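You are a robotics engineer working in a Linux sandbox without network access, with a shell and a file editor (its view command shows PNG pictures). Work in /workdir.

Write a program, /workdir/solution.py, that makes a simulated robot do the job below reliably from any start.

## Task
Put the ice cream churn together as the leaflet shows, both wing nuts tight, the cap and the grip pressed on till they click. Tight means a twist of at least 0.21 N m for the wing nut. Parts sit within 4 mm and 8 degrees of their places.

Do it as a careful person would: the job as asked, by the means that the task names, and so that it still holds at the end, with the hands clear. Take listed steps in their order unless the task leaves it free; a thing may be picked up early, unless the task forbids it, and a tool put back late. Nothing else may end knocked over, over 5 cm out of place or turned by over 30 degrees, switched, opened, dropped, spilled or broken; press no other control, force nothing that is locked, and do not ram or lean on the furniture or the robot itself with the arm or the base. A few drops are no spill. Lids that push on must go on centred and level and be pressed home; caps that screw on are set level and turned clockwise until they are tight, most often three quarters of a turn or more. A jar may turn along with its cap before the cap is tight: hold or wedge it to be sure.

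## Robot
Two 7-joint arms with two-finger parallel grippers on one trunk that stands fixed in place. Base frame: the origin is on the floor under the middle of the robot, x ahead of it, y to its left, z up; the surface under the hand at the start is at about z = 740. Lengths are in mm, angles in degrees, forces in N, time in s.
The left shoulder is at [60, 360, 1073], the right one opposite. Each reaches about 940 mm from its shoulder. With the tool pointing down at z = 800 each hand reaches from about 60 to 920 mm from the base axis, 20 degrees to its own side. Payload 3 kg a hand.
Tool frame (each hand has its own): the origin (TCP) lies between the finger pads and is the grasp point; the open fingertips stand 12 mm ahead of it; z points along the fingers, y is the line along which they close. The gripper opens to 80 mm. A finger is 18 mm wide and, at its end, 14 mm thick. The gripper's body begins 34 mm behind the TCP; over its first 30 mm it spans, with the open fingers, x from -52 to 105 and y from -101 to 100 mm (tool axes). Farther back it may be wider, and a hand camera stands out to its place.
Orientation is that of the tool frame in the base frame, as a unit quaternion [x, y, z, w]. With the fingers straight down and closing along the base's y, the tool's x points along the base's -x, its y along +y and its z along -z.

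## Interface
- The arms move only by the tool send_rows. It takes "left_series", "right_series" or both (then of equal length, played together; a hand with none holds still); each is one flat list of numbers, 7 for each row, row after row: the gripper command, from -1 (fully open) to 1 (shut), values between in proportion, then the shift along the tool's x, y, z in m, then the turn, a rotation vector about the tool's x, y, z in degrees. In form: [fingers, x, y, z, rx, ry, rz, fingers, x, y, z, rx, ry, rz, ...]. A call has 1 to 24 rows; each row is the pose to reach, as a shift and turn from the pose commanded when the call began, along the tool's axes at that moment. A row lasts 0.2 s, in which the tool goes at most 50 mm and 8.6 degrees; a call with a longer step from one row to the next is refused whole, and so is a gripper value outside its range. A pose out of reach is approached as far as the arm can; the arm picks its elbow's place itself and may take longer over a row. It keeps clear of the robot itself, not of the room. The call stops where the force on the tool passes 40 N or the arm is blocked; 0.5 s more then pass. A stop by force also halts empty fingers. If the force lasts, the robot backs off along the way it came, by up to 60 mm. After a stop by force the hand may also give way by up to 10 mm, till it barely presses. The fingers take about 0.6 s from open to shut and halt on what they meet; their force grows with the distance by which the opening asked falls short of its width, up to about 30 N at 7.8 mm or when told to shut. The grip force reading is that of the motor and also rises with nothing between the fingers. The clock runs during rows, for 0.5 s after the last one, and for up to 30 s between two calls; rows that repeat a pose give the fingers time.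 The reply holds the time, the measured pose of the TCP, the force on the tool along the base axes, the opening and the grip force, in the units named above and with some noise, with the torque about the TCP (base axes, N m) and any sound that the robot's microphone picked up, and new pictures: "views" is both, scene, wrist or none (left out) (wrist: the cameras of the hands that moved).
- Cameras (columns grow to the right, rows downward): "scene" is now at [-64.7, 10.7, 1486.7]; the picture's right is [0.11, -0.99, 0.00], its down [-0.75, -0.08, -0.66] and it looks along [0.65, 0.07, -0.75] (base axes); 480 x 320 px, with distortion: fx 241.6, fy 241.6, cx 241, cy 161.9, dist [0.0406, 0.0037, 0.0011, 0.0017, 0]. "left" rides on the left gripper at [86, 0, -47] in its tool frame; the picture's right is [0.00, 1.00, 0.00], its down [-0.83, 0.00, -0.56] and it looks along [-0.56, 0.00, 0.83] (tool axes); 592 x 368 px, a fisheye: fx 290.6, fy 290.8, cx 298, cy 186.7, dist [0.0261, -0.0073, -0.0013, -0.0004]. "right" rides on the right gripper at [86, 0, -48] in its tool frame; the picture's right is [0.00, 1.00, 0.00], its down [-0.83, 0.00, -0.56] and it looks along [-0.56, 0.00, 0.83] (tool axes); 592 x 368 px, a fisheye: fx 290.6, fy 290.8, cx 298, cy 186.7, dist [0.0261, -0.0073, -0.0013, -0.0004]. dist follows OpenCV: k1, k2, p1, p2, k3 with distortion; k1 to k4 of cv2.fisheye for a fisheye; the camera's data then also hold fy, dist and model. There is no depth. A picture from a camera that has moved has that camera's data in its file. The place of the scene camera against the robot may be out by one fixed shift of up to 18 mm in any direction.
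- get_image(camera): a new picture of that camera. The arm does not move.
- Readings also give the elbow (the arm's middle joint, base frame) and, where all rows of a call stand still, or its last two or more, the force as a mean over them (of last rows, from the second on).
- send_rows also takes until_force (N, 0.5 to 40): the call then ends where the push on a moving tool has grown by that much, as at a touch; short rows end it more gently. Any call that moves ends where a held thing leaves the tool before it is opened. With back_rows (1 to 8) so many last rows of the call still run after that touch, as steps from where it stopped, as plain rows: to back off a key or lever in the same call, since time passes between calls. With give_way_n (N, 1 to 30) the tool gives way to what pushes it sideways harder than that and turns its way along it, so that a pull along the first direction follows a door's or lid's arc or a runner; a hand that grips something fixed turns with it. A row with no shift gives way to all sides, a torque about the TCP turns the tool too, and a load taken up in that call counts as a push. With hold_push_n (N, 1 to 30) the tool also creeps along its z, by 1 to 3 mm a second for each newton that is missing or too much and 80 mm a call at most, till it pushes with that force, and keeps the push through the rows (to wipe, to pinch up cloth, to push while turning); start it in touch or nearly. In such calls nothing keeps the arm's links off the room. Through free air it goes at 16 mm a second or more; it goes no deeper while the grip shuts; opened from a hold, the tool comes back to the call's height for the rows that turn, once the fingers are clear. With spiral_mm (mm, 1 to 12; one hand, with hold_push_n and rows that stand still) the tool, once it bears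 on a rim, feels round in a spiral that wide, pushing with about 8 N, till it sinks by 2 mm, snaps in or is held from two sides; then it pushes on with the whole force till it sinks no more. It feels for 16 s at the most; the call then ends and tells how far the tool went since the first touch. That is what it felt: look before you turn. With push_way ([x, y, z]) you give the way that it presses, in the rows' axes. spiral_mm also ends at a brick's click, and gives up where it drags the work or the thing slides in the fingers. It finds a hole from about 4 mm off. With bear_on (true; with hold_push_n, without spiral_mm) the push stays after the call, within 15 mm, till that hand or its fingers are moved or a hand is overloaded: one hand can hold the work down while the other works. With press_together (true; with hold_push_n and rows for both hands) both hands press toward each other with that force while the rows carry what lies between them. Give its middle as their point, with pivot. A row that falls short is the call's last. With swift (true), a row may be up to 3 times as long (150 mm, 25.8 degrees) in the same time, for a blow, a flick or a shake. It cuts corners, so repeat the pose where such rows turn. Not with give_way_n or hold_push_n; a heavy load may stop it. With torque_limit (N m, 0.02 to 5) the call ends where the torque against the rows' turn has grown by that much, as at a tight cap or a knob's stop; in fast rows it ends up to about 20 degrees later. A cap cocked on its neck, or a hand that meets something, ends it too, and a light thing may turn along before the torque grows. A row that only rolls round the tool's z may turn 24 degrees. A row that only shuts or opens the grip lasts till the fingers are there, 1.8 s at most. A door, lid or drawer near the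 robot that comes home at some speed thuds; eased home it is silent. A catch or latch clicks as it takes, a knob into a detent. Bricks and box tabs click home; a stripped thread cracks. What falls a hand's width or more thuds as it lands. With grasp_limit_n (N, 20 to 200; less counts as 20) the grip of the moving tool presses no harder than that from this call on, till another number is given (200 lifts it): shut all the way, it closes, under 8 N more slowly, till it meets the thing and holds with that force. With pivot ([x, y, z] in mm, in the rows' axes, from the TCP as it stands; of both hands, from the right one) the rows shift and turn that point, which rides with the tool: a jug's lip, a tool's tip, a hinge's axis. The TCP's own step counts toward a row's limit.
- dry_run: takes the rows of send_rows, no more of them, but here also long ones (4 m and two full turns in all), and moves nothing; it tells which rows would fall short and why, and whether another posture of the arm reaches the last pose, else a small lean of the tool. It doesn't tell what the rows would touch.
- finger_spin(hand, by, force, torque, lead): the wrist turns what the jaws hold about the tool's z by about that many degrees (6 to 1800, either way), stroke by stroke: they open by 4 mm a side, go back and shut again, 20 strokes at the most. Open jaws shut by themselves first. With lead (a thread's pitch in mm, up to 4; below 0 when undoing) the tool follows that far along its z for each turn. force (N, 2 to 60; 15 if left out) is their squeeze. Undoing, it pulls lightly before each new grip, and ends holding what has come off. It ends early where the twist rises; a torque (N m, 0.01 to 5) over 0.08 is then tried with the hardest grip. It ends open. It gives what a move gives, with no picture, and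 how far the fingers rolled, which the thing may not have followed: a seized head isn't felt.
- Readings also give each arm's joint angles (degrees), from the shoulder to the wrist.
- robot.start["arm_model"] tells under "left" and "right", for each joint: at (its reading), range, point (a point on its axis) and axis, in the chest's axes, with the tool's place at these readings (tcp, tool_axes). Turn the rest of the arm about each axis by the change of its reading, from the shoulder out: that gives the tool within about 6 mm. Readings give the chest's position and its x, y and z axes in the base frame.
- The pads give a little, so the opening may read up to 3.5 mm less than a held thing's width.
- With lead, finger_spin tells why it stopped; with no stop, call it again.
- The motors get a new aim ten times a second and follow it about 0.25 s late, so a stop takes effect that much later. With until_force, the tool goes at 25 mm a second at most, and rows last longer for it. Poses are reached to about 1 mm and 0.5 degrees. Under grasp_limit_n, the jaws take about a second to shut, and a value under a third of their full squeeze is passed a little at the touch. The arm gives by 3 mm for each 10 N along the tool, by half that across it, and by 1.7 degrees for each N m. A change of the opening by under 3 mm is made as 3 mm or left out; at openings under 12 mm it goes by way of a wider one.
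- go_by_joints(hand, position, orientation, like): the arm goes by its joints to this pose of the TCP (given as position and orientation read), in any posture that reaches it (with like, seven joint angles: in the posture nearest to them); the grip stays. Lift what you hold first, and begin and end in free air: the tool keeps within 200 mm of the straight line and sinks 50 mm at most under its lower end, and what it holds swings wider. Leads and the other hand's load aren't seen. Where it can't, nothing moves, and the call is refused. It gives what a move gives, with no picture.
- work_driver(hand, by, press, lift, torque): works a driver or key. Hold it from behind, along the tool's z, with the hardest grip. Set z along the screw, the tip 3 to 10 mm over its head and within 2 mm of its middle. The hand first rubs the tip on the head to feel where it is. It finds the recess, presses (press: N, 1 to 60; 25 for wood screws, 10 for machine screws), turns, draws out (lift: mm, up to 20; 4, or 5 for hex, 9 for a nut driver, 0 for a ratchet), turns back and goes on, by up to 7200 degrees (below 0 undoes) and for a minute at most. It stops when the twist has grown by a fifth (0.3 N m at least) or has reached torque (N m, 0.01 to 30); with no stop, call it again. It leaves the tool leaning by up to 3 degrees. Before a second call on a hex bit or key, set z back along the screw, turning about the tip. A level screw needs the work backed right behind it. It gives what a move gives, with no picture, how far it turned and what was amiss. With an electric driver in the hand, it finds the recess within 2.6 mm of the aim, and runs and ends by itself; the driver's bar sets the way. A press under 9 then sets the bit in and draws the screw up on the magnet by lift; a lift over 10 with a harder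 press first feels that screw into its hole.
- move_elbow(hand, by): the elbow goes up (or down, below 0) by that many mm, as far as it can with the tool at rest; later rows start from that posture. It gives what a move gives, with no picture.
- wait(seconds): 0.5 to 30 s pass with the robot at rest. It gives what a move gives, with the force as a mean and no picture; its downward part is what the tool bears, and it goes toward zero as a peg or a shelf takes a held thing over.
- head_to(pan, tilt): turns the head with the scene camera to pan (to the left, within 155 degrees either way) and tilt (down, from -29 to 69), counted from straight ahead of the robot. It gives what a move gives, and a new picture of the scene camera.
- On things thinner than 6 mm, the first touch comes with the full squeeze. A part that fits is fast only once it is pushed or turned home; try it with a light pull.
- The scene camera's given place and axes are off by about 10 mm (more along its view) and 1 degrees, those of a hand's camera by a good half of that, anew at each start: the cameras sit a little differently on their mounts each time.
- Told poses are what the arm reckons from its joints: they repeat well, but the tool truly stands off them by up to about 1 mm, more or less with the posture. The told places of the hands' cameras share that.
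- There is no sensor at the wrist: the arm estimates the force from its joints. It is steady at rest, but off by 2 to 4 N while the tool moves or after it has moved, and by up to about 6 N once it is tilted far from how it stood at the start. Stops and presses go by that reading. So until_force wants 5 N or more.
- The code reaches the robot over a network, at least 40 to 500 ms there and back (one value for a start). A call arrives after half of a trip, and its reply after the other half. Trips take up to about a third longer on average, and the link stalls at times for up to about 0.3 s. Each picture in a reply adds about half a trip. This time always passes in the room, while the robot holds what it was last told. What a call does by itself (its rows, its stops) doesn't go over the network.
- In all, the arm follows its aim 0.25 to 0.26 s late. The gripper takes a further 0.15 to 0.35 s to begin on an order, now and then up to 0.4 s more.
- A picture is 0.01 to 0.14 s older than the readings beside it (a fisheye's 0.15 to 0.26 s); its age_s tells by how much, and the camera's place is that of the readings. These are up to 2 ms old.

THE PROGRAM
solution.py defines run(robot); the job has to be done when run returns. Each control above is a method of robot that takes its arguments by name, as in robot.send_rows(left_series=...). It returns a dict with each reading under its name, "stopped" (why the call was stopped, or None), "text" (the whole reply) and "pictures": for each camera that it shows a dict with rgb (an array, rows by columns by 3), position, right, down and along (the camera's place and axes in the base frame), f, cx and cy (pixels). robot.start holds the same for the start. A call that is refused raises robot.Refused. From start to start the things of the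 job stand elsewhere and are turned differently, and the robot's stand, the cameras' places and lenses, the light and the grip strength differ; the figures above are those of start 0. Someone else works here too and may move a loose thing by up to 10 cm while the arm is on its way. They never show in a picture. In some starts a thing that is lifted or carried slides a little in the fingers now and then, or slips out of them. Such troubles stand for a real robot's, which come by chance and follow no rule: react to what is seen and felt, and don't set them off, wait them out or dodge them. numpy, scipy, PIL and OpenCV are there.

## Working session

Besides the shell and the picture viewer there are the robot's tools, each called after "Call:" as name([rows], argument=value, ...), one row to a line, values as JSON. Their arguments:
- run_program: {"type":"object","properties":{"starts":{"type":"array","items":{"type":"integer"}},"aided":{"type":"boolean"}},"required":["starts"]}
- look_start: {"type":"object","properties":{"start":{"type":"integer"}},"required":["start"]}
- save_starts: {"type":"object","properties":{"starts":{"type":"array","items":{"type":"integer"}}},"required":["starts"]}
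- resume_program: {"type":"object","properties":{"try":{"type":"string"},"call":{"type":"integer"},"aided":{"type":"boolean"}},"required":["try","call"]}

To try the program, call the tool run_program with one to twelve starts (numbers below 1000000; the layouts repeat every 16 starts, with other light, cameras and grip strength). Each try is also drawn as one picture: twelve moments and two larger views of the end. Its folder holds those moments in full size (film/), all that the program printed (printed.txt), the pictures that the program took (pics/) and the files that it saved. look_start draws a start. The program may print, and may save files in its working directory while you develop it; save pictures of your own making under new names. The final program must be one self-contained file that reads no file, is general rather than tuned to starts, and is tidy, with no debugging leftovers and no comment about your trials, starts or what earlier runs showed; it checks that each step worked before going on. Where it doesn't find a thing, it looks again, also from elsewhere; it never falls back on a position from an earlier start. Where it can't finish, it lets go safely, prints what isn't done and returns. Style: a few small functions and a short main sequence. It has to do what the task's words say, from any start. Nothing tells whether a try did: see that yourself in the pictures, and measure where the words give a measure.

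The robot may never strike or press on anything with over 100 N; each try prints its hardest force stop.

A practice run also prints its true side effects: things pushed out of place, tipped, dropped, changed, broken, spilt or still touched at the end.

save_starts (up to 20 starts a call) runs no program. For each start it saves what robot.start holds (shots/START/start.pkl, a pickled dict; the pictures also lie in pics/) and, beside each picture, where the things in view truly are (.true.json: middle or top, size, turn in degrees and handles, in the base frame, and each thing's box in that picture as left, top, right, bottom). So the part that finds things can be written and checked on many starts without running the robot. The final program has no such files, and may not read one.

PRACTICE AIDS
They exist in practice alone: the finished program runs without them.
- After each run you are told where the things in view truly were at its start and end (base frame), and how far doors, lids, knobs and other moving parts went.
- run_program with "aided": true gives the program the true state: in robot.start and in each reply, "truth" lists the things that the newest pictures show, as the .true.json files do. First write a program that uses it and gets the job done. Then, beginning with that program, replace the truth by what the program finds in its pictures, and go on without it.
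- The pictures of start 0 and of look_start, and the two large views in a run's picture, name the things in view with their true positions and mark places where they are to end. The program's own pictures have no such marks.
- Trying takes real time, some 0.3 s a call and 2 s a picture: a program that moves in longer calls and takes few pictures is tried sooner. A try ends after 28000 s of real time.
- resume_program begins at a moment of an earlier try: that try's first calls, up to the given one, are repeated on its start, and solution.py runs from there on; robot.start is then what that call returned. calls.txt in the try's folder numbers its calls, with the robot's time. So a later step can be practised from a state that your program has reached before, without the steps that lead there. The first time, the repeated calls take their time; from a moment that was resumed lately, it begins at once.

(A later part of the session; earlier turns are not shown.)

```bash
cd /workdir/dev; cat src/l_main.py
```

```text
# ---------------------------------------------------------------- the job

Step = collections.namedtuple("Step", "part host x z yaws looks mouth lower fasten", defaults=[None])


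def leaflet(bench):
    """The steps in their order.

    A part sits at x and z on its host, turned by one of the yaws. It is looked at from the heights in looks over that
    seat and enters at mouth; lower takes it on from there, and fasten makes it fast.
    """
    b = bench
    return [Step(b.can, b.tub, 0, 14, ANY_YAW, (170, 90, 22), 12, slide_on),
            Step(b.dasher, b.can, 0, 4, range(0, 360, 90), (166, 136, 112), 102, lower_dasher),
            Step(b.lid, b.dasher, 0, 95, ANY_YAW, (135, 105, 80), 67, lower_lid),
            Step(b.yoke, b.tub, 0, 139.7, (0, 180), (100, 60, 35), 25, slide_on),
            Step(b.nuts[0], b.tub, STUD, 151.7, ANY_YAW, (70, 40, 22), 13.5, start_nut, screw_down),
            Step(b.nuts[1], b.tub, -STUD, 151.7, ANY_YAW, (70, 40, 22), 13.5, start_nut, screw_down),
            Step(b.bush, b.dasher, 0, 121.7, ANY_YAW, (105, 75, 52), 40, slide_on),
            Step(b.crank, b.dasher, 0, 141.7, (0,), (85, 55, 32), 19, lower_crank),
            Step(b.cap, b.dasher, 0, 159.7, ANY_YAW, (70, 40, 19), 9, set_on_bead, press_cap),
            Step(b.grip, b.crank, CRANK_PIN, 8, ANY_YAW, (95, 65, 41), 31, set_on_bead, press_grip)]


def seat_of(step):
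    return step.host.pose @ pose(step.x, 0, step.z)


def hemmed_in(bench, steps):
    """How many parts no hand could take once the steps before theirs are done."""
    stood, count = [step.part.pose for step in steps], 0
    for step in steps:
        count += not Planner(bench, step.part).can_take()
        step.part.pose = seat_of(step)
    for step, T in zip(steps, stood):
        step.part.pose = T
    return count


def roomier_place(bench, steps):
    """The shortest drag of the tub, by the wall in front, after which it keeps the hands from fewer parts, or None."""
    tub, home, count, planner = bench.tub, bench.tub.pose, hemmed_in(bench, steps), Planner(bench, bench.tub)
    shifts = [distance * heading(way) for distance in (40, 80, 120, 170) for way in ANY_YAW if count]
    for shift in sorted(shifts, key=lambda shift: np.linalg.norm(shift) + 0.5 * apart(home @ pose(*shift), pose(560))):
        T = home @ pose(*shift)
        swept = np.concatenate([apply(home @ pose(*share * shift), TUB.bulk[::5]) for share in (0.35, 0.7, 1)])
        if 460 < T[0, 3] < 720 and abs(T[1, 3]) < 330 and cdist(swept, planner.points).min() > 20:
            tub.pose = T
            better, tub.pose = hemmed_in(bench, steps) < count, home
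            drag = better and next(planner.transfers(
                home, lambda hand, tool, hold: iter([T] * bool(abs(wrap(bearing(hold.point) - bearing(shift))) < 16)), 40, 4.0), None)
            if drag:
                return drag
    return None


def make_room(bench, steps):
    """Draws the empty tub aside if it would keep the hands from a part."""
    for _ in range(4):
        drag = roomier_place(bench, steps)
        if drag is None:
            return
        if take(bench, bench.tub, drag):
            drag.hand.move(pose(*(drag.goal - bench.tub.pose)[:2, 3]) @ drag.hand.pose, step=5)
            let_go(drag.hand, HOVER)
            measure_churn(bench, [drag.hand.look()])


def seated(bench, hand, step):
    """Looks whether a part sits in its place, and notes what it sees."""
    part = step.part
    part.fitted = True
    if not (measure_nut(bench, part, hand.look()) if part.shape is NUT else inspect(bench, hand, part) > 0.35):
        part.lose()
    elif part.shape is not NUT:
        part.pose, seat = part.shape.aligned(part.pose, bench.tub.pose), seat_of(step)
        off, askew = inverse(seat) @ part.pose, abs(bearing((inverse(bench.tub.pose) @ part.pose)[:3, 0]))
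        part.fitted = (np.linalg.norm(off[:2, 3]) < 3.5 and -3.5 < off[2, 3] < (4.5 if step.fasten else 2.5)
                       and lean(off) < (7 if step.fasten else 4) and (askew < 6 or part is not bench.crank))
        if part.fitted and part is not bench.crank:
            part.pose = seat if part is bench.yoke else pose(*part.pose[:2, 3], seat[2, 3], bearing(part.pose[:3, 0]))
    return part.fitted


def place(bench, step):
    """Fetches a part, lowers it onto its seat and lets go. Returns whether it then sits there."""
    part, host = step.part, step.host
    seats = [level(seat_of(step) @ pose(0, 0, 10 * (part is bench.lid), yaw)) for yaw in step.yaws]
    transfer = fetch(bench, part, seats, step.looks[0], 5 if part.shape is NUT else 90)
    hand, seat = transfer.hand, pose(step.x, 0, step.z, bearing(transfer.goal[:3, 0]) - bearing(host.pose[:3, 0]))
    for _ in range(3):
        at = sight(bench, hand, host, seat, step.looks)
        steer(hand, at, step.mouth)
        if step.lower(bench, hand, at):
            break
        hand.move(raised(hand.pose, step.looks[0] - height(hand, at)), step=10)
    else:
        raise Failed(f"the {part.name} did not go on")
    part.fitted = True
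    let_go(hand, 0 if part.shape is NUT else 60)
    if part.shape is NUT:
        return True
    part.pose = host.pose @ seat
    if not seated(bench, hand, step) and part is bench.lid and part.pose is not None:
        shake_lid(bench, hand)
        seated(bench, hand, step)
    return part.fitted


def look_for(bench, step):
    """Finds a part that has fallen: on its seat, or else on the table."""
    x, y, z = seat_of(step)[:3, 3]
    hand = min(bench.hands, key=lambda hand: abs(hand.chain.shoulder[1] - y))
    hand.fingers = -1.0
    look_from(bench, hand, x, y, max(z + 110, 975), bearing([x, y, 0] - hand.chain.shoulder), 0)
    step.part.pose = raised(seat_of(step), 9 * (step.part.shape is NUT))
    if not seated(bench, hand, step):
        stood = step.part.pose
        try:
            find(bench, [step.part])
        except Failed:
            step.part.pose = stood
            raise


def free_hands(bench):
    for hand in bench.hands:
        if hand.load:
            put_aside(bench, hand)


def install(bench, step):
    """Puts a part in its place and makes it fast. After a mishap it takes stock and tries again."""
    trouble = Failed(f"the {step.part.name} does not sit in its place")
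    for _ in range(8):
        try:
            free_hands(bench)
            if step.part.pose is None:
                look_for(bench, step)
            if step.part.fitted or place(bench, step):
                return step.fasten and step.fasten(bench, step.part)
        except Failed as mishap:
            trouble = mishap
    raise trouble


def withdraw(bench):
    """Puts down what the hands hold, and takes them clear."""
    for hand in bench.hands:
        with contextlib.suppress(Failed):
            free_hands(bench)
        with contextlib.suppress(Failed):
            let_go(hand, 0)
            park(bench, hand)


def run(robot):
    bench = Bench(robot)
    steps = leaflet(bench)
    try:
        survey(bench)
        make_room(bench, steps)
        while steps:
            install(bench, steps[0])
            steps.pop(0)
    except Failed as trouble:
        print(f"Stopped: {trouble}. Not done:", ", ".join(step.part.name for step in steps))
    withdraw(bench)
```

```bash
cd /workdir/dev; cat src/k_fasten.py
```

```text
# ---------------------------------------------------------------- fastening

TIGHT = 0.3


def spin(hand, centre, angle, step=22.5, **options):
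    """Turns the tool clockwise about a vertical axis. Returns why it stopped, or None."""
    count = max(math.ceil(abs(angle) / step), 1)
    return hand.send([about(centre, pose(yaw=-angle * (k + 1) / count)) @ hand.pose for k in range(count)], **options)


def wound(hand):
    """How far clockwise the wrist stands from the middle of its turn."""
    return -hand.chain.sign * (hand.chain.twist(hand.pose) + 45)


def start_nut(bench, hand, seat):
    """Sets a nut on its stud and gives it its first turn. Returns whether the stud has entered it."""
    descend(hand, seat, 0, 0.6, share=0)
    spin(hand, seat[:3, 3], max(105 - wound(hand), 20), 15, hold_push_n=5)
    return slide_on(bench, hand, seat, 8.5)


def measure_nut(bench, nut, view):
    """Measures a nut on its stud. Returns whether it is there."""
    measure_churn(bench, [view], nut.pose[:3, 3])
    x, y, _ = apply(bench.tub.pose, [math.copysign(STUD, (inverse(bench.tub.pose) @ nut.pose)[0, 3]), 0, 0])
    turned = [pose(x, y, nut.pose[2, 3] + dz, yaw) for yaw in range(0, 180, 8) for dz in (-2, 0, 2)]
    T = match_edges(NUT, turned, [view], 1.6, bench.others(nut), 2)[0]
    T, agreed = fit(NUT, T, [view], [0.4, 0.4, 1, 0, 0, 5], bench.others(nut), FINE)
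    if agreed > 0.35:
        nut.pose = T
    return agreed > 0.35


def regrip(bench, hand, nut, offset):
    """Winds the open fingers back, measures the nut, and shuts them on it at an angle to its wings."""
    hand.open(46)
    for angle in (-75, -30, -60):
        spin(hand, nut.pose[:3, 3], angle - wound(hand))
        if measure_nut(bench, nut, hand.look()):
            break
    else:
        nut.lose()
        raise Failed("the wing nut is not on its stud")
    yaw = yaw_pitch(hand.pose)[0]
    yaw += wrap(bearing(nut.pose[:3, 0]) + offset - yaw + 30, 180) - 30
    hand.follow([tool_at(*nut.pose[:2, 3], nut.pose[2, 3] + 20, yaw)])
    hand.shut()


def run_down(hand, nut, idle, **options):
    """One stroke with a nut held by its wing tips, which slip once it is down. Returns whether they did."""
    while wound(hand) < 100:
        before = hand.pose
        stopped = spin(hand, nut.pose[:3, 3], min(106 - wound(hand), 92), torque_limit=0.35, **options)
        nut.pose = raised(nut.pose, -abs(turn_of(inverse(before) @ hand.pose)[2]) / 360)
        if stopped or hand.width < 29:
            return True
        idle.append(hand.torque[2])
    return False


def tighten(bench, hand, nut, idle):
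    """One stroke by short steps with a nut held by its hub. Returns whether it is tight."""
    twists, before = [0.0] * 3, bench.tub.pose
    while wound(hand) < 105:
        spin(hand, nut.pose[:3, 3], 4, 2)
        twists.append(hand.torque[2] - np.mean(idle))
        if np.mean(twists[-3:]) > TIGHT:
            return True
        if np.mean(twists[-3:]) > TIGHT / 2:
            measure_churn(bench, [hand.look()], nut.pose[:3, 3])
            if abs(turn_of(inverse(before) @ bench.tub.pose)[2]) > 8:
                return True
    return False


def screw_down(bench, nut):
    """Turns a nut down its stud till it is tight."""
    hand, T = handiest(bench, [tool_at(*apply(nut.pose, 20 * UP), yaw) for yaw in ANY_YAW])
    if np.linalg.norm((hand.pose - T)[:3, 3]) > 8:
        hand.fingers = 1 - 46 / 40
        travel(bench, hand, T)
    idle, down = [0.0], False
    for _ in range(24):
        regrip(bench, hand, nut, -20 if down else 90)
        gap = nut.pose[2, 3] - bench.yoke.pose[2, 3] - 12
        if not down:
            down = run_down(hand, nut, idle, **({"hold_push_n": 5} if gap > 4.5 else {})) and gap < 2
        elif tighten(bench, hand, nut, idle):
            hand.open(46)
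            measure_nut(bench, nut, hand.look())
            hand.move(raised(hand.pose, 40))
            return
    raise Failed("the wing nut did not get tight")


def touch(bench, poses, width):
    """Lowers the fingertips till they meet what lies under the handiest of these poses. Returns the hand."""
    hand, T = handiest(bench, poses)
    hand.fingers = 1 - width / 40
    travel(bench, hand, raised(T, 20))
    hand.move(raised(T, -4), step=1.5, until_force=6)
    return hand


def press_cap(bench, cap, clicks=1):
    """Presses on the cap with the shut fingertips, harder and harder, till that many clicks hold."""
    hand = touch(bench, [tool_at(*apply(cap.pose, 29 * UP), yaw) for yaw in ANY_YAW], 0)
    for _ in range(18):
        if bench.clicks() < clicks and hand.force[2] < 38:
            hand.move(raised(hand.pose, -1.5), step=0.75)
    hand.move(raised(hand.pose, 30))
    if bench.clicks() < clicks:
        raise Failed("the cap did not click")


def press_grip(bench, grip):
    """Presses the grip on with one fingertip. The other holds the cap down, which the crank would lever off."""
    out = level(bench.crank.pose)[:3, 0]
    pivot, axis = apply(bench.cap.pose, 17 * UP) - 3 * out, np.cross(out, UP)
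    hand = touch(bench, [pose(*pivot) @ turn(11.5 * axis) @ tool_at(0, 0, 0, bearing(out) - 90 * side) @ pose(0, 37.5 * side, -12)
                         for side in (1, -1)], 47)
    for _ in range(26):
        if bench.clicks() < 2 and hand.force[2] < 33:
            hand.move(pose(*-2 * UP - 0.2 * out) @ hand.pose, step=1)
        elif bench.clicks() < 2 and hand.force[2] < 39:
            hand.move(about(pivot, turn(-0.8 * axis)) @ hand.pose, angle=0.4)
    hand.move(raised(hand.pose, 30))
    if bench.clicks() < 2:
        press_cap(bench, bench.cap, bench.clicks() + 1)
    if bench.clicks() < 2:
        raise Failed(f"the {grip.name} did not click")


def shake_lid(bench, hand):
    """Moves the dasher round the can's middle, so that a lid that rests on the rim drops in."""
    x, y, z = apply(bench.dasher.pose, 155 * UP)
    yaw = yaw_pitch(hand.pose)[0]
    yaw += wrap(bearing(bench.dasher.pose[:3, 0]) - yaw, 90)
    hand.fingers = 1 - 24 / 40
    travel(bench, hand, tool_at(x, y, z + 25, yaw))
    hand.move(tool_at(x, y, z, yaw), until_force=8)
    hand.shut()
    middle = tool_at(*bench.can.pose[:2, 3], z, yaw)
    hand.send([pose(*1.8 * heading(angle) + 2 * UP) @ middle for angle in range(0, 540, 30)] + [raised(middle, 2), middle])
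    let_go(hand, 60)
```

```bash
cd /workdir/dev; cat src/a_geometry.py src/b_arm.py
```

```text
"""Puts the ice cream churn together as its leaflet shows.

Each part is found with the hand cameras, measured by fitting a model of its edges, measured again
in the fingers, and lowered onto a seat that was measured with the same camera.
Lengths are in mm, angles in degrees, forces in N. A pose is a 4 x 4 matrix.
"""
import collections
import contextlib
import heapq
import itertools
import math

import cv2
import numpy as np
from scipy.ndimage import maximum_filter1d
from scipy.spatial.distance import cdist
from scipy.spatial.transform import Rotation

TABLE = 740.0
UP = np.array([0.0, 0.0, 1.0])
ANY_YAW = range(0, 360, 30)


class Failed(Exception):
    """A step did not work."""


# ---------------------------------------------------------------- poses

def pose(x=0.0, y=0.0, z=0.0, yaw=0.0):
    c, s = math.cos(math.radians(yaw)), math.sin(math.radians(yaw))
    return np.array([[c, -s, 0, x], [s, c, 0, y], [0, 0, 1, z], [0, 0, 0, 1.0]])


def turn(vector):
    """A rotation about the origin, from a rotation vector in degrees."""
    T = np.eye(4)
    T[:3, :3] = cv2.Rodrigues(np.radians(np.asarray(vector, float)))[0]
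    return T


def turn_of(T):
    return Rotation.from_matrix(T[:3, :3]).as_rotvec(degrees=True)


def inverse(T):
    out = np.eye(4)
    out[:3, :3] = T[:3, :3].T
    out[:3, 3] = -T[:3, :3].T @ T[:3, 3]
    return out


def apply(T, points):
    return np.asarray(points, float) @ T[:3, :3].T + T[:3, 3]


def raised(T, dz):
    return pose(z=dz) @ T


def tool_at(x, y, z, yaw=0.0, pitch=0.0):
    """The tool pointing down. At yaw 0 its camera is on the robot's side; pitch lowers the camera."""
    return pose(x, y, z, yaw) @ turn([0, 180 - pitch, 0])


def yaw_pitch(T):
    """The yaw and pitch of a tool pose."""
    yaw = math.degrees(math.atan2(-T[0, 1], T[1, 1]))
    return yaw, math.degrees(math.atan2(T[:3, 2] @ heading(yaw), -T[2, 2]))


def heading(yaw):
    return pose(yaw=yaw)[:3, 0]


def bearing(v):
    return math.degrees(math.atan2(v[1], v[0]))


def wrap(angle, period=360.0):
    return (angle + period / 2) % period - period / 2


def lean(T):
    """The angle between a pose's z and the vertical."""
    return math.degrees(math.acos(np.clip(T[2, 2], -1, 1)))


def level(T):
    """A pose set upright."""
    return pose(*T[:3, 3], bearing(T[:3, 0]))


def apart(A, B):
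    """The horizontal distance between two poses."""
    return float(np.hypot(*(A[:2, 3] - B[:2, 3])))


def alike(A, B, distance=15, angle=20):
    return apart(A, B) < distance and np.trace(A[:3, :3].T @ B[:3, :3]) > 1 + 2 * math.cos(math.radians(angle))


def tipped(tilt, yaw=0.0):
    """An upright thing turned about its z, and then tipped over about the x axis."""
    return turn([tilt, 0, 0]) @ pose(yaw=yaw)


# ---------------------------------------------------------------- the arms

class Chain:
    """The joints of one arm."""

    def __init__(self, start, side):
        model = start["arm_model"][side]
        chest = np.array(start["chest position"])
        self.at = np.array(model["at"])
        self.low, self.high = np.array(model["range"]).T
        self.points = np.array(model["point"]) + chest
        self.axes = np.array([a / np.linalg.norm(a) for a in np.array(model["axis"])])
        self.tool = np.eye(4)
        self.tool[:3, :3] = Rotation.from_matrix(np.array(model["tool_axes"]).T).as_matrix()
        self.tool[:3, 3] = np.array(model["tcp"]) + chest
        self.shoulder = self.points[0]
        self.sign = 1 if side == "left" else -1

    def forward(self, q):
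        """The tool's pose, and each joint's point and axis."""
        R, t = np.eye(3), np.zeros(3)
        points, axes = np.empty((7, 3)), np.empty((7, 3))
        for i, angle in enumerate(np.radians(q - self.at)):
            points[i], axes[i] = R @ self.points[i] + t, R @ self.axes[i]
            R = R @ cv2.Rodrigues(self.axes[i] * angle)[0]
            t = points[i] - R @ self.points[i]
        T = np.eye(4)
        T[:3, :3], T[:3, 3] = R, t
        return T @ self.tool, points, axes

    def twist(self, T):
        """The tool's yaw against the arm's plane, counted the way the last joint can get there."""
        yaw = self.sign * (yaw_pitch(T)[0] - bearing(T[:3, 3] - self.shoulder))
        return wrap(yaw + 45) - 45

    def yaw(self, T):
        return self.sign * self.twist(T) + bearing(T[:3, 3] - self.shoulder)

    def solve(self, T):
        """Joint angles with the elbow up for a tool pose, or None."""
        azimuth = bearing(T[:3, 3] - self.shoulder)
        q = np.array([-self.sign * azimuth, 25, 0, 110, 0, 45, self.twist(T)])
        middle, half = (self.high + self.low) / 2, (self.high - self.low) / 2
        for _ in range(30):
            now, points, axes = self.forward(q)
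            error = np.r_[(T[:3, 3] - now[:3, 3]) / 300, cv2.Rodrigues(T[:3, :3] @ now[:3, :3].T)[0].ravel()]
            size = np.linalg.norm(error)
            if size < 0.003:
                return q
            J = np.r_[np.cross(axes, now[:3, 3] - points).T / 300, axes.T]
            ease = np.maximum(1 - ((q - middle) / half) ** 6, 0.02) * [1, 1, 0.3, 1, 1, 1, 1]
            step = ease * (J.T @ np.linalg.solve((J * ease) @ J.T + 1e-3 * np.eye(6), error * min(1, 0.4 / size)))
            q = np.clip(q + np.degrees(step), self.low, self.high)
        return None

    def slack(self, q):
        """How many degrees the posture keeps from a joint's end, a stretched elbow and a stretched wrist."""
        return float(min((q - self.low).min(), (self.high - q).min(), q[3] - 30, q[5] - 14))

    def balls(self, q):
        """Centres of balls, 52 mm in radius, that cover the wrist and the forearm."""
        T, points, axes = self.forward(q)
        fore = points[4] + np.linspace(0, 0.7, 5)[:, None] * (points[3] - points[4])
        sides = np.array([[75], [50]]) * axes[5]
        return np.r_[fore, fore[:2] + sides, fore[:2] - sides, apply(T, [[0, 0, -165], [0, 0, -230]])]


class Hand:
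    """One arm with its gripper and camera."""

    def __init__(self, robot, side):
        self.robot, self.side = robot, side
        self.chain = Chain(robot.start, side)
        self.mount, self.table_tint = np.zeros(6), None
        self.load, self.grasp, self.planned, self.held_width = None, None, None, 0.0
        self.clicks = 0
        self.read(robot.start)
        self.fingers = float(np.clip(1 - self.width / 40, -1, 1))

    def read(self, reply):
        self.reply = reply
        self.pose = np.eye(4)
        self.pose[:3, :3] = Rotation.from_quat(reply[self.side + "_orientation"]).as_matrix()
        self.pose[:3, 3] = reply[self.side + "_position"]
        self.force = np.array(reply[self.side + "_contact_force"], float)
        self.width = reply[self.side + "_grip_width"]
        self.joints = np.array(reply[self.side + "_joint angles"], float)
        self.torque = np.array(reply[self.side + "_torque"], float)
        for line in reply["text"].splitlines():
            if line.startswith("heard"):
                self.clicks += line.count("snap") + line.count("click") - line.count("pop")
        if self.load and ("left the tool" in (reply["stopped"] or "") or self.width < max(self.held_width - 6, 1)):
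            part, self.load = self.load, None
            part.lose()
            raise Failed(f"the {part.name} slipped out of the fingers")
        if self.load:
            self.load.pose = self.pose @ self.grasp

    def call(self, control, **arguments):
        """Works one of the robot's controls. Returns why it stopped, or None."""
        try:
            self.read(getattr(self.robot, control)(**arguments))
        except self.robot.Refused as refusal:
            raise Failed(f"the {self.side} arm refused a move: {refusal}") from None
        return self.reply["stopped"]

    def hold(self, part, grasp):
        """Notes what is in the fingers, and its pose in the tool frame."""
        self.load, self.grasp, self.held_width = part, grasp, self.width
        if part:
            part.pose = self.pose @ grasp

    def series(self, poses):
        rows = []
        for T in poses:
            step = inverse(self.pose) @ T
            rows += [self.fingers, *(step[:3, 3] / 1000), *turn_of(step)]
        return {self.side + "_series": [float(v) for v in rows]}

    def send(self, poses, **options):
        """One call with a row for each pose. Returns why it stopped, or None."""
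        return self.call("send_rows", **self.series(poses), **options)

    def follow(self, waypoints, step=40.0, angle=7.5, **options):
        """Goes through the waypoints in straight lines. Returns why it stopped, or None."""
        while waypoints:
            rows = []
            for A, B in zip([self.pose] + waypoints[:-1], waypoints):
                shift, rotation = B[:3, 3] - A[:3, 3], turn_of(inverse(A) @ B)
                n = math.ceil(max(np.linalg.norm(shift) / step, np.linalg.norm(rotation) / angle, 0.1) - 0.01)
                rows += [pose(*(shift * k / n)) @ A @ turn(rotation * k / n) for k in range(1, n + 1)]
            count = min(24, int(170 / angle))
            stopped = self.send(rows[:count], **options)
            if stopped:
                return stopped
            waypoints = rows[count:]
        return None

    def move(self, T, **options):
        return self.follow([T], **options)

    def unwind(self, T):
        """Goes to a pose by the joints, into the plain posture with the elbow up."""
        self.call("go_by_joints", hand=self.side, position=T[:3, 3].tolist(), like=self.chain.solve(T).tolist(),
                  orientation=Rotation.from_matrix(T[:3, :3]).as_quat().tolist())

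    def open(self, width=80.0):
        self.fingers = 1 - width / 40
        self.send([self.pose])

    def shut(self):
        self.open(0.0)

    def look(self):
        self.send([self.pose], views="wrist")
        return View(self.reply["pictures"][self.side], self)
```

```bash
cd /workdir/dev; cat src/f_bench.py src/g_plan.py
```

```text
# ---------------------------------------------------------------- the parts, and keeping clear of them

WRIST = np.array([[(-52, -52, -85), (52, 52, 90)]])

ROUGH = 60.0

Hold = collections.namedtuple("Hold", "point way width cost", defaults=[0.0])


class Part:
    """One thing of the job.

    Each hold is a point for the pads, the way they close there and the width between them; a ROUGH
    one only serves to move the part about. bite is how far the pads reach below that point. rests are
    the ways in which the part is laid out on a table, tumbles those in which it may lie after a fall.
    """

    def __init__(self, name, shape, holds, bite, rests=(np.eye(4),), tumbles=()):
        self.name, self.shape, self.holds, self.bite = name, shape, holds, bite
        self.rests, self.tumbles = list(rests), list(tumbles)
        self.pose, self.fitted, self.fell, self.misses = None, False, False, []

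    def ways(self):
        """The ways in which the part may now lie on the table."""
        return self.rests + self.tumbles * self.fell

    def lose(self):
        self.pose, self.fitted, self.fell = None, False, True


def across(z, width, yaws=range(0, 360, 15), cost=0.0, x=0.0):
    return [Hold(np.array([x, 0, z]), heading(yaw), width, cost) for yaw in yaws]


def by_wall(radius, z, width):
    return [Hold(radius * heading(yaw) + z * UP, way * heading(yaw), width) for yaw in range(0, 360, 15) for way in (1, -1)]


def gripper_boxes(width):
    """The gripper as boxes in the tool frame, each given by two corners; the fingertips come first."""
    finger = np.array([[(-9, 0, -6), (9, 14, 12)], [(-10, 8, -15), (10, 21, -6)], [(-10, 10, -34), (10, 28, -15)]])
    pair = np.sort(np.stack([(finger + [0, width / 2, 0]) * [1, side, 1] for side in (1, -1)], 1), axis=2)
    return np.r_[pair.reshape(-1, 2, 3), [[(-22, -101, -110), (22, 101, -34)], [(-52, -17, -83), (-22, 17, -44)],
                                          [(22, -15, -100), (93, 15, -42)], [(93, -15, -100), (111, 15, -55)]]]


def gap(T, boxes, points):
    """The least distance from boxes that ride on a pose to the points."""
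    near = apply(inverse(T), points[abs(points - T[:3, 3]).max(1) < 200])
    beyond = np.maximum(boxes[:, None, 0] - near, near - boxes[:, None, 1]).clip(0)
    return math.sqrt((beyond ** 2).sum(2).min(initial=3600))


def lowest(T, boxes):
    """The height of each box's lowest corner."""
    return T[2, 3] + (boxes * T[2, :3]).min(1).sum(1)


class Bench:
    """What is known about the table and the things on it."""

    def __init__(self, robot):
        self.robot, self.hands = robot, [Hand(robot, "left"), Hand(robot, "right")]
        lying, over = tipped(90), tipped(180)
        self.tub = Part("tub", TUB, by_wall(76.8, 115.5, 9.5), 9)
        self.can = Part("can", CAN, by_wall(38.5, 97, 3), 9, tumbles=[lying])
        self.dasher = Part("dasher", DASHER, across(151, 8, range(0, 360, 90)) + across(130, 12, range(45, 360, 90), ROUGH), 7,
                           tumbles=[tipped(90, 45)])
        self.lid = Part("lid", LID, across(21.5, 26) + across(2, 72, cost=ROUGH), 4, tumbles=[over])
        self.yoke = Part("yoke", YOKE, [hold for x in (0, -20, 20) for hold in across(8.5, 44, (90, 270), 2 * abs(x), x)], 4)
        self.nuts = [Part("wing nut", NUT, across(15, 33, (0, 180)), 6, [tipped(100), tipped(0)]) for _ in range(2)]
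        self.bush = Part("bush", BUSH, across(16.5, 32), 3.5, tumbles=[over, tipped(63)])
        self.crank = Part("crank", CRANK, across(14, 26, (90, 270)) + across(14, 26, (60, 120, 240, 300), 30)
                          + across(19, 26, (0, 180), ROUGH) + across(29, 8, ANY_YAW, ROUGH, CRANK_PIN), 5,
                          tumbles=[tipped(90, -4), tipped(90, 184), tipped(161, 90)])
        self.cap = Part("cap", CAP, across(8, 20), 5, tumbles=[lying, tipped(135), over])
        self.grip = Part("grip", GRIP, across(28, 25), 9, [lying, tipped(0)], [over])
        self.parts = [self.tub, self.lid, self.yoke, self.crank, self.can, *self.nuts, self.grip, self.bush, self.dasher, self.cap]
        self.top, self.walls = np.ones(GRID.shape[:2], bool), np.zeros((0, 3))

    def map_table(self, views):
        """Finds the free table top. What bounds it at the back is a wall; the widest of that, the leaflet, leans back."""
        top = table_top(views, self.tub.pose).astype(np.uint8)
        reach = np.min([np.linalg.norm(GRID[..., :2] - hand.chain.shoulder[:2], axis=2) for hand in self.hands], axis=0)
        self.top = (cv2.erode(top, np.ones((9, 9)), borderValue=0) > 0) & (reach < 950)
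        foot = GRID[(top > cv2.erode(top, np.ones((3, 3)))) & (GRID[..., 0] > 650)][::2]
        standing = (top == 0) & (abs(GRID[..., 0] - 830) < 180) & (abs(GRID[..., 1]) < 560)
        slope = np.zeros(len(foot))
        for _, y, width, _ in cv2.connectedComponentsWithStats(standing.astype(np.uint8))[2][1:, [1, 0, 2, 3]]:
            if width * CELL > 300:
                slope[abs(foot[:, 1] - GRID[0, y + width // 2, 1]) < width * CELL / 2 + 10] = math.tan(math.radians(24))
        self.walls = np.concatenate([foot + np.outer(slope, [z, 0, 0]) + (TABLE + z) * UP for z in range(0, 281, 14)])

    def move_churn(self, T):
        """Notes a new pose for the tub, and so for all that is fitted to it."""
        motion, self.tub.pose = T @ inverse(self.tub.pose), T
        for part in self.parts:
            if part.fitted:
                part.pose = motion @ part.pose

    def clicks(self):
        """How many snap fits were heard to take, less those heard to spring off."""
        return sum(hand.clicks for hand in self.hands)

    def others(self, *parts):
        """The shapes and poses of all that is known, but for these parts and those in a hand."""
        parts = [*parts, *(hand.load for hand in self.hands)]
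        return [(p.shape, p.pose) for p in self.parts if p.pose is not None and p not in parts]

    def obstacles(self, *parts):
        return np.concatenate([self.walls] + [apply(T, shape.bulk) for shape, T in self.others(*parts)])


def posture(hand, T, points):
    """The arm's leeway at a tool pose: degrees from its limits or steps of 2 mm from the points, whichever is less."""
    if np.linalg.norm(apply(T, [0, 0, -250]) - hand.chain.shoulder) > 860:
        return 0.0
    q = hand.chain.solve(T)
    return 0.0 if q is None else min(hand.chain.slack(q), cdist(hand.chain.balls(q), points).min(initial=200) / 2 - 26)


def backed(T, distance):
    """A tool pose drawn back along the fingers."""
    return T @ pose(z=-distance)


def route(hand, goal, points):
    """Waypoints up, round the shoulder and down to a goal, above all that is in the way. A load stays low."""
    shoulder, far = hand.chain.shoulder, apart(hand.pose, goal) > 80
    ends = np.array([[np.hypot(*(T[:2, 3] - shoulder[:2])), bearing(T[:3, 3] - shoulder),
                      hand.chain.yaw(T), yaw_pitch(T)[1]] for T in (hand.pose, goal)])
    count = 1 + math.ceil(max(apart(hand.pose, goal) / 30, abs(ends[1, 2:] - ends[0, 2:]).max() / 14, 1))
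    path = [tool_at(*(shoulder + radius * heading(azimuth))[:2], min(hand.pose[2, 3], goal[2, 3]), yaw, pitch)
            for radius, azimuth, yaw, pitch in np.linspace(*ends, count)]
    bodies = [(np.eye(4), gripper_boxes(max(hand.width, 40 - 40 * hand.fingers))), (pose(z=-200), WRIST)]
    if hand.load:
        bodies.append((hand.grasp, np.array([[hand.load.shape.low, hand.load.shape.high]])))

    def rise(T):
        under = min(lowest(T @ at, boxes).min() for at, boxes in bodies)
        rises = np.arange(0, max(1040 - under, 1), 10)
        blocked = [dz for dz in rises if under + dz < TABLE + 10
                   or min(gap(raised(T, dz) @ at, boxes, points) for at, boxes in bodies) < 14]
        least = max(blocked, default=-10) + 10
        wished = (TABLE + 25 if hand.load else 940) - under if far else 0
        choices = sorted(rises[rises >= least][::2], key=lambda dz: abs(dz - wished))
        return next((dz for dz in choices if posture(hand, raised(T, dz), points) > 10), least)

    rises = maximum_filter1d([rise(T) for T in path], 3)
    if not hand.load:
        rises = np.maximum(rises, np.linspace(hand.pose[2, 3], goal[2, 3], count) - path[0][2, 3])
    rises = np.minimum(np.maximum.accumulate(rises), np.maximum.accumulate(rises[::-1])[::-1])
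    return [raised(T, dz) for T, dz in zip(path, rises)] + [goal]


def travel(bench, hand, goal):
    """Takes a hand to a pose, with the other one out of its way."""
    for other in bench.hands:
        if other is not hand:
            park(bench, other)
    travel_alone(bench, hand, goal)


def travel_alone(bench, hand, goal):
    for _ in range(2):
        stopped = hand.follow(route(hand, goal, bench.obstacles()), step=20 if hand.load else 40)
        if stopped:
            break
        if np.linalg.norm(hand.pose[:3, 3] - goal[:3, 3]) < 5 and hand.joints[5] > 0:
            return
        hand.move(raised(hand.pose, 1100 - hand.pose[2, 3]))
        hand.unwind(parked(hand))
    raise Failed(f"the {hand.side} hand did not arrive ({stopped})")


def parked(hand):
    return tool_at(350, hand.chain.sign * 510, 1100)


def park(bench, hand):
    """Takes a hand out of the way, and there brings its elbow up again."""
    if apart(hand.pose, parked(hand)) > 20:
        travel_alone(bench, hand, parked(hand))
        if abs(hand.joints[2]) > 25:
            hand.unwind(parked(hand))


def handiest(bench, poses):
    """The hand and the one of these tool poses that leave enough leeway and take the least moving."""
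    points = bench.obstacles()

    def merit(option):
        hand, T = option
        return min(posture(hand, T, points), 25) - apart(hand.pose, T) / 200 - abs(hand.chain.yaw(T) - hand.chain.yaw(hand.pose)) / 60
    return max(itertools.product(bench.hands, poses), key=merit)


# ---------------------------------------------------------------- choosing hand, grasp and place

PITCHES = (0, 10, -10, 15, -15, 20, -20, 30, -30, -38, -45, -55, -65)
HOVER = 100.0

Transfer = collections.namedtuple("Transfer", "cost hand tool hold goal")


def opening(width):
    """How far the fingers open round a thing of this width."""
    return min(width + 13, 80)


def rough_holds(shape, at):
    """Holds across the middle of a small part in every level direction."""
    for yaw in range(0, 360, 20):
        way = at[:3, :3].T @ heading(yaw)
        reach = (shape.points - shape.middle) @ way
        middle = shape.middle + way * (reach.max() + reach.min()) / 2
        yield Hold(middle, way, np.ptp(reach), ROUGH + 100 * (1 - abs(way).max()))


def off_table(T, width):
    under = lowest(T, gripper_boxes(opening(width))) - TABLE
    return under[:2].min() > 0.5 and under[2:].min() > 3.5


def grasps(part, at):
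    """The tool poses that hold a part that stands at a pose, each with its hold."""
    tumbled = lean(at) > 30 and part.shape.radius < 30
    for hold in [*part.holds, *(rough_holds(part.shape, at) if tumbled else ())]:
        point, way = apply(at, hold.point), at[:3, :3] @ hold.way
        for pitch in PITCHES if abs(way[2]) < 0.13 else ():
            corner = np.array([9 * np.sign(pitch), 0, 9])
            T = tool_at(*point, bearing(way) - 90, pitch)
            share = 1 - min(part.bite, point[2] - TABLE - 1) / -(T[2, :3] @ corner)
            T = T @ pose(*-(3 * UP + max(share, 0) * corner))
            if off_table(T, hold.width):
                yield T, hold


def awkwardness(hand, T):
    """A rough cost of a tool pose: it is best upright, with the wrist near the middle of its turn."""
    return 1.5 * abs(yaw_pitch(T)[1]) + abs(hand.chain.twist(T) + 20) / 8


def free_spots(bench, part, hands):
    """Places on the table with room around them, the handiest for these hands first."""
    cells = GRID[::6, ::6][bench.top[::6, ::6] & (GRID[::6, ::6, 0] > 400) & (abs(GRID[::6, ::6, 1]) < 480)]
    room = cdist(cells[:, :2], bench.obstacles(part)[::3, :2]).min(1)
    reach = cdist(cells[:, :2], [hand.chain.shoulder[:2] for hand in hands])
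    aside = abs(cells[:, 1:2] - [hand.chain.shoulder[1] for hand in hands]) / reach
    score = np.minimum(room, 170) - 0.8 * np.maximum(abs(reach - 670) - 60, 0).max(1)
    score[(room < part.shape.radius + 35) | (aside.max(1) > 0.75)] = -math.inf
    for _ in range(3):
        if np.isfinite(score.max()):
            spot = cells[score.argmax()]
            score[np.linalg.norm(cells - spot, axis=1) < 90] = -math.inf
            yield spot


def settled(T):
    """Where a part comes to rest when it is let go on the table."""
    return T if lean(T) > 30 else pose(*T[:2, 3], TABLE, bearing(T[:3, 0]))


class Planner:
    """Plans transfers of one part while all else stands still."""

    def __init__(self, bench, part):
        self.hands, self.part, self.points, self.risks = bench.hands, part, bench.obstacles(part), {}
        shared = list(free_spots(bench, part, bench.hands))
        self.spots = {hand: [*free_spots(bench, part, [hand]), *shared] for hand in bench.hands}

    def risk(self, hand, poses, width, margin):
        """A cost for coming near things or the arm's limits on the way to the first of the poses."""
        key = (hand.side, np.round(poses[0], 2).tobytes(), len(poses))
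        if key not in self.risks:
            self.risks[key], boxes, rooms = math.inf, gripper_boxes(opening(width)), []
            for T in poses:
                rooms.append(gap(T, boxes, self.points))
                if rooms[-1] < max(margin / 2, 1):
                    return math.inf
            slack = posture(hand, poses[0], self.points)
            slack = slack if slack < 3 else min(slack, posture(hand, poses[-1], self.points))
            if slack >= 3:
                lacks = np.array([5 * margin - min(rooms), margin - min(rooms), 30 - slack, 9 - slack])
                self.risks[key] = float(lacks.clip(0) @ [3, 40, 2, 20])
        return self.risks[key]

    def pickup(self, hand, at, tool, width):
        """The risk of bringing the open fingers round the part."""
        poses = [backed(tool, distance) for distance in (0, 12, 25, 50, 75, HOVER)]
        if any(gap(T, gripper_boxes(opening(width)), self.part.shape.bulk) < 1.5 for T in poses[:4]):
            return math.inf
        missed = sum(alike(at @ tool, T) for T in self.part.misses)
        return self.risk(hand, [at @ T for T in poses], width, 4.0) + 150 * missed

    def can_take(self):
        at = self.part.pose
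        return any(self.pickup(hand, at, inverse(at) @ T, hold.width) < 80
                   for (T, hold), hand in itertools.product(grasps(self.part, at), self.hands))

    def transfers(self, at, goals, rise, margin):
        """Transfers from a pose down onto one of goals(hand, tool, hold) from that high above it, the best first."""
        queue, order = [], itertools.count()

        def add(transfer, cost, checked):
            if cost < math.inf:
                heapq.heappush(queue, (transfer.cost + cost, next(order), checked, transfer._replace(cost=transfer.cost + cost)))

        for (T, hold), hand in itertools.product(grasps(self.part, at), self.hands):
            add(Transfer(hold.cost, hand, inverse(at) @ T, hold, None), awkwardness(hand, T), False)
        while queue:
            *_, checked, transfer = heapq.heappop(queue)
            _, hand, tool, hold, goal = transfer
            if checked:
                yield transfer
            elif goal is not None:
                add(transfer, self.risk(hand, [raised(goal @ tool, dz) for dz in (0, 20, 50, rise)], hold.width, margin), True)
            elif next(goals(hand, tool, hold), None) is not None:
                risk = self.pickup(hand, at, tool, hold.width)
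                for goal in goals(hand, tool, hold) if risk < math.inf else ():
                    add(transfer._replace(goal=goal), risk + awkwardness(hand, goal @ tool) + 2 * lean(goal), False)

    def onto(self, at, seats, rise, steepest):
        """Transfers of the upright part onto one of the seats."""
        def goals(hand, tool, hold):
            return (seat for seat in seats if hold.cost < ROUGH and abs(yaw_pitch(seat @ tool)[1]) < steepest)
        return self.transfers(at, goals, rise, 1.0) if lean(at) < 30 else iter(())

    def aside(self, at, turns=(0,), most=181):
        """Transfers to a free spot that tip the part by one of the turns, so that it leans by less than most."""
        def goals(hand, tool, hold):
            pitch = yaw_pitch(at @ tool)[1]
            for T in (tool_at(0, 0, 0, 0, pitch + angle) @ inverse(tool) for angle in turns):
                if lean(T) < most:
                    T = resting(self.part.shape, T)
                    for spot, yaw in itertools.product(self.spots[hand], ANY_YAW) if off_table(T @ tool, hold.width) else ():
                        yield pose(*spot[:2], 0, yaw) @ T
        return self.transfers(at, goals, 40, 4.0)

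    def righting(self, at):
        """Transfers that stand a lying part up, or lay one down that is upside down."""
        turns = np.outer([1, -1], min(lean(at), 105) - np.array([0, 10, 20, 30])).ravel()
        return self.aside(at, turns, 23 if lean(at) < 110 else lean(at) - 65)

    def leading(self, transfers, followers):
        """The least cost of one of these transfers with the best of followers(pose) after it, and that transfer."""
        tried, options = [], [(math.inf, None)]
        for transfer in itertools.islice(transfers, 400):
            T = settled(transfer.goal)
            if transfer.cost > options[0][0] - 20 or len(tried) > 40:
                break
            if not any(alike(self.part.shape.aligned(T, other), other) for other in tried):
                tried.append(T)
                after = next(followers(T), None)
                options.append((transfer.cost + (after.cost if after else 2000), transfer))
                options.sort(key=lambda option: option[0])
        return options[0]

    def next_move(self, seats, rise, steepest):
        """The next transfer on the part's way to one of the seats, and whether it is the last."""
        def onto(T):
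            return self.onto(T, seats, rise, steepest)

        at = self.part.pose
        direct = next(onto(at), None)
        if lean(at) < 30:
            cost, transfer, followers, fair = direct.cost if direct else math.inf, direct, onto, 170
        else:
            (cost, transfer), followers, fair = self.leading(self.righting(at), onto), self.righting, 320
        if cost > fair:
            longer, first = self.leading(self.aside(at), followers)
            transfer = first if longer + 60 < cost else transfer
        if transfer is None:
            raise Failed(f"the {self.part.name} is out of reach")
        return transfer, transfer is direct
```

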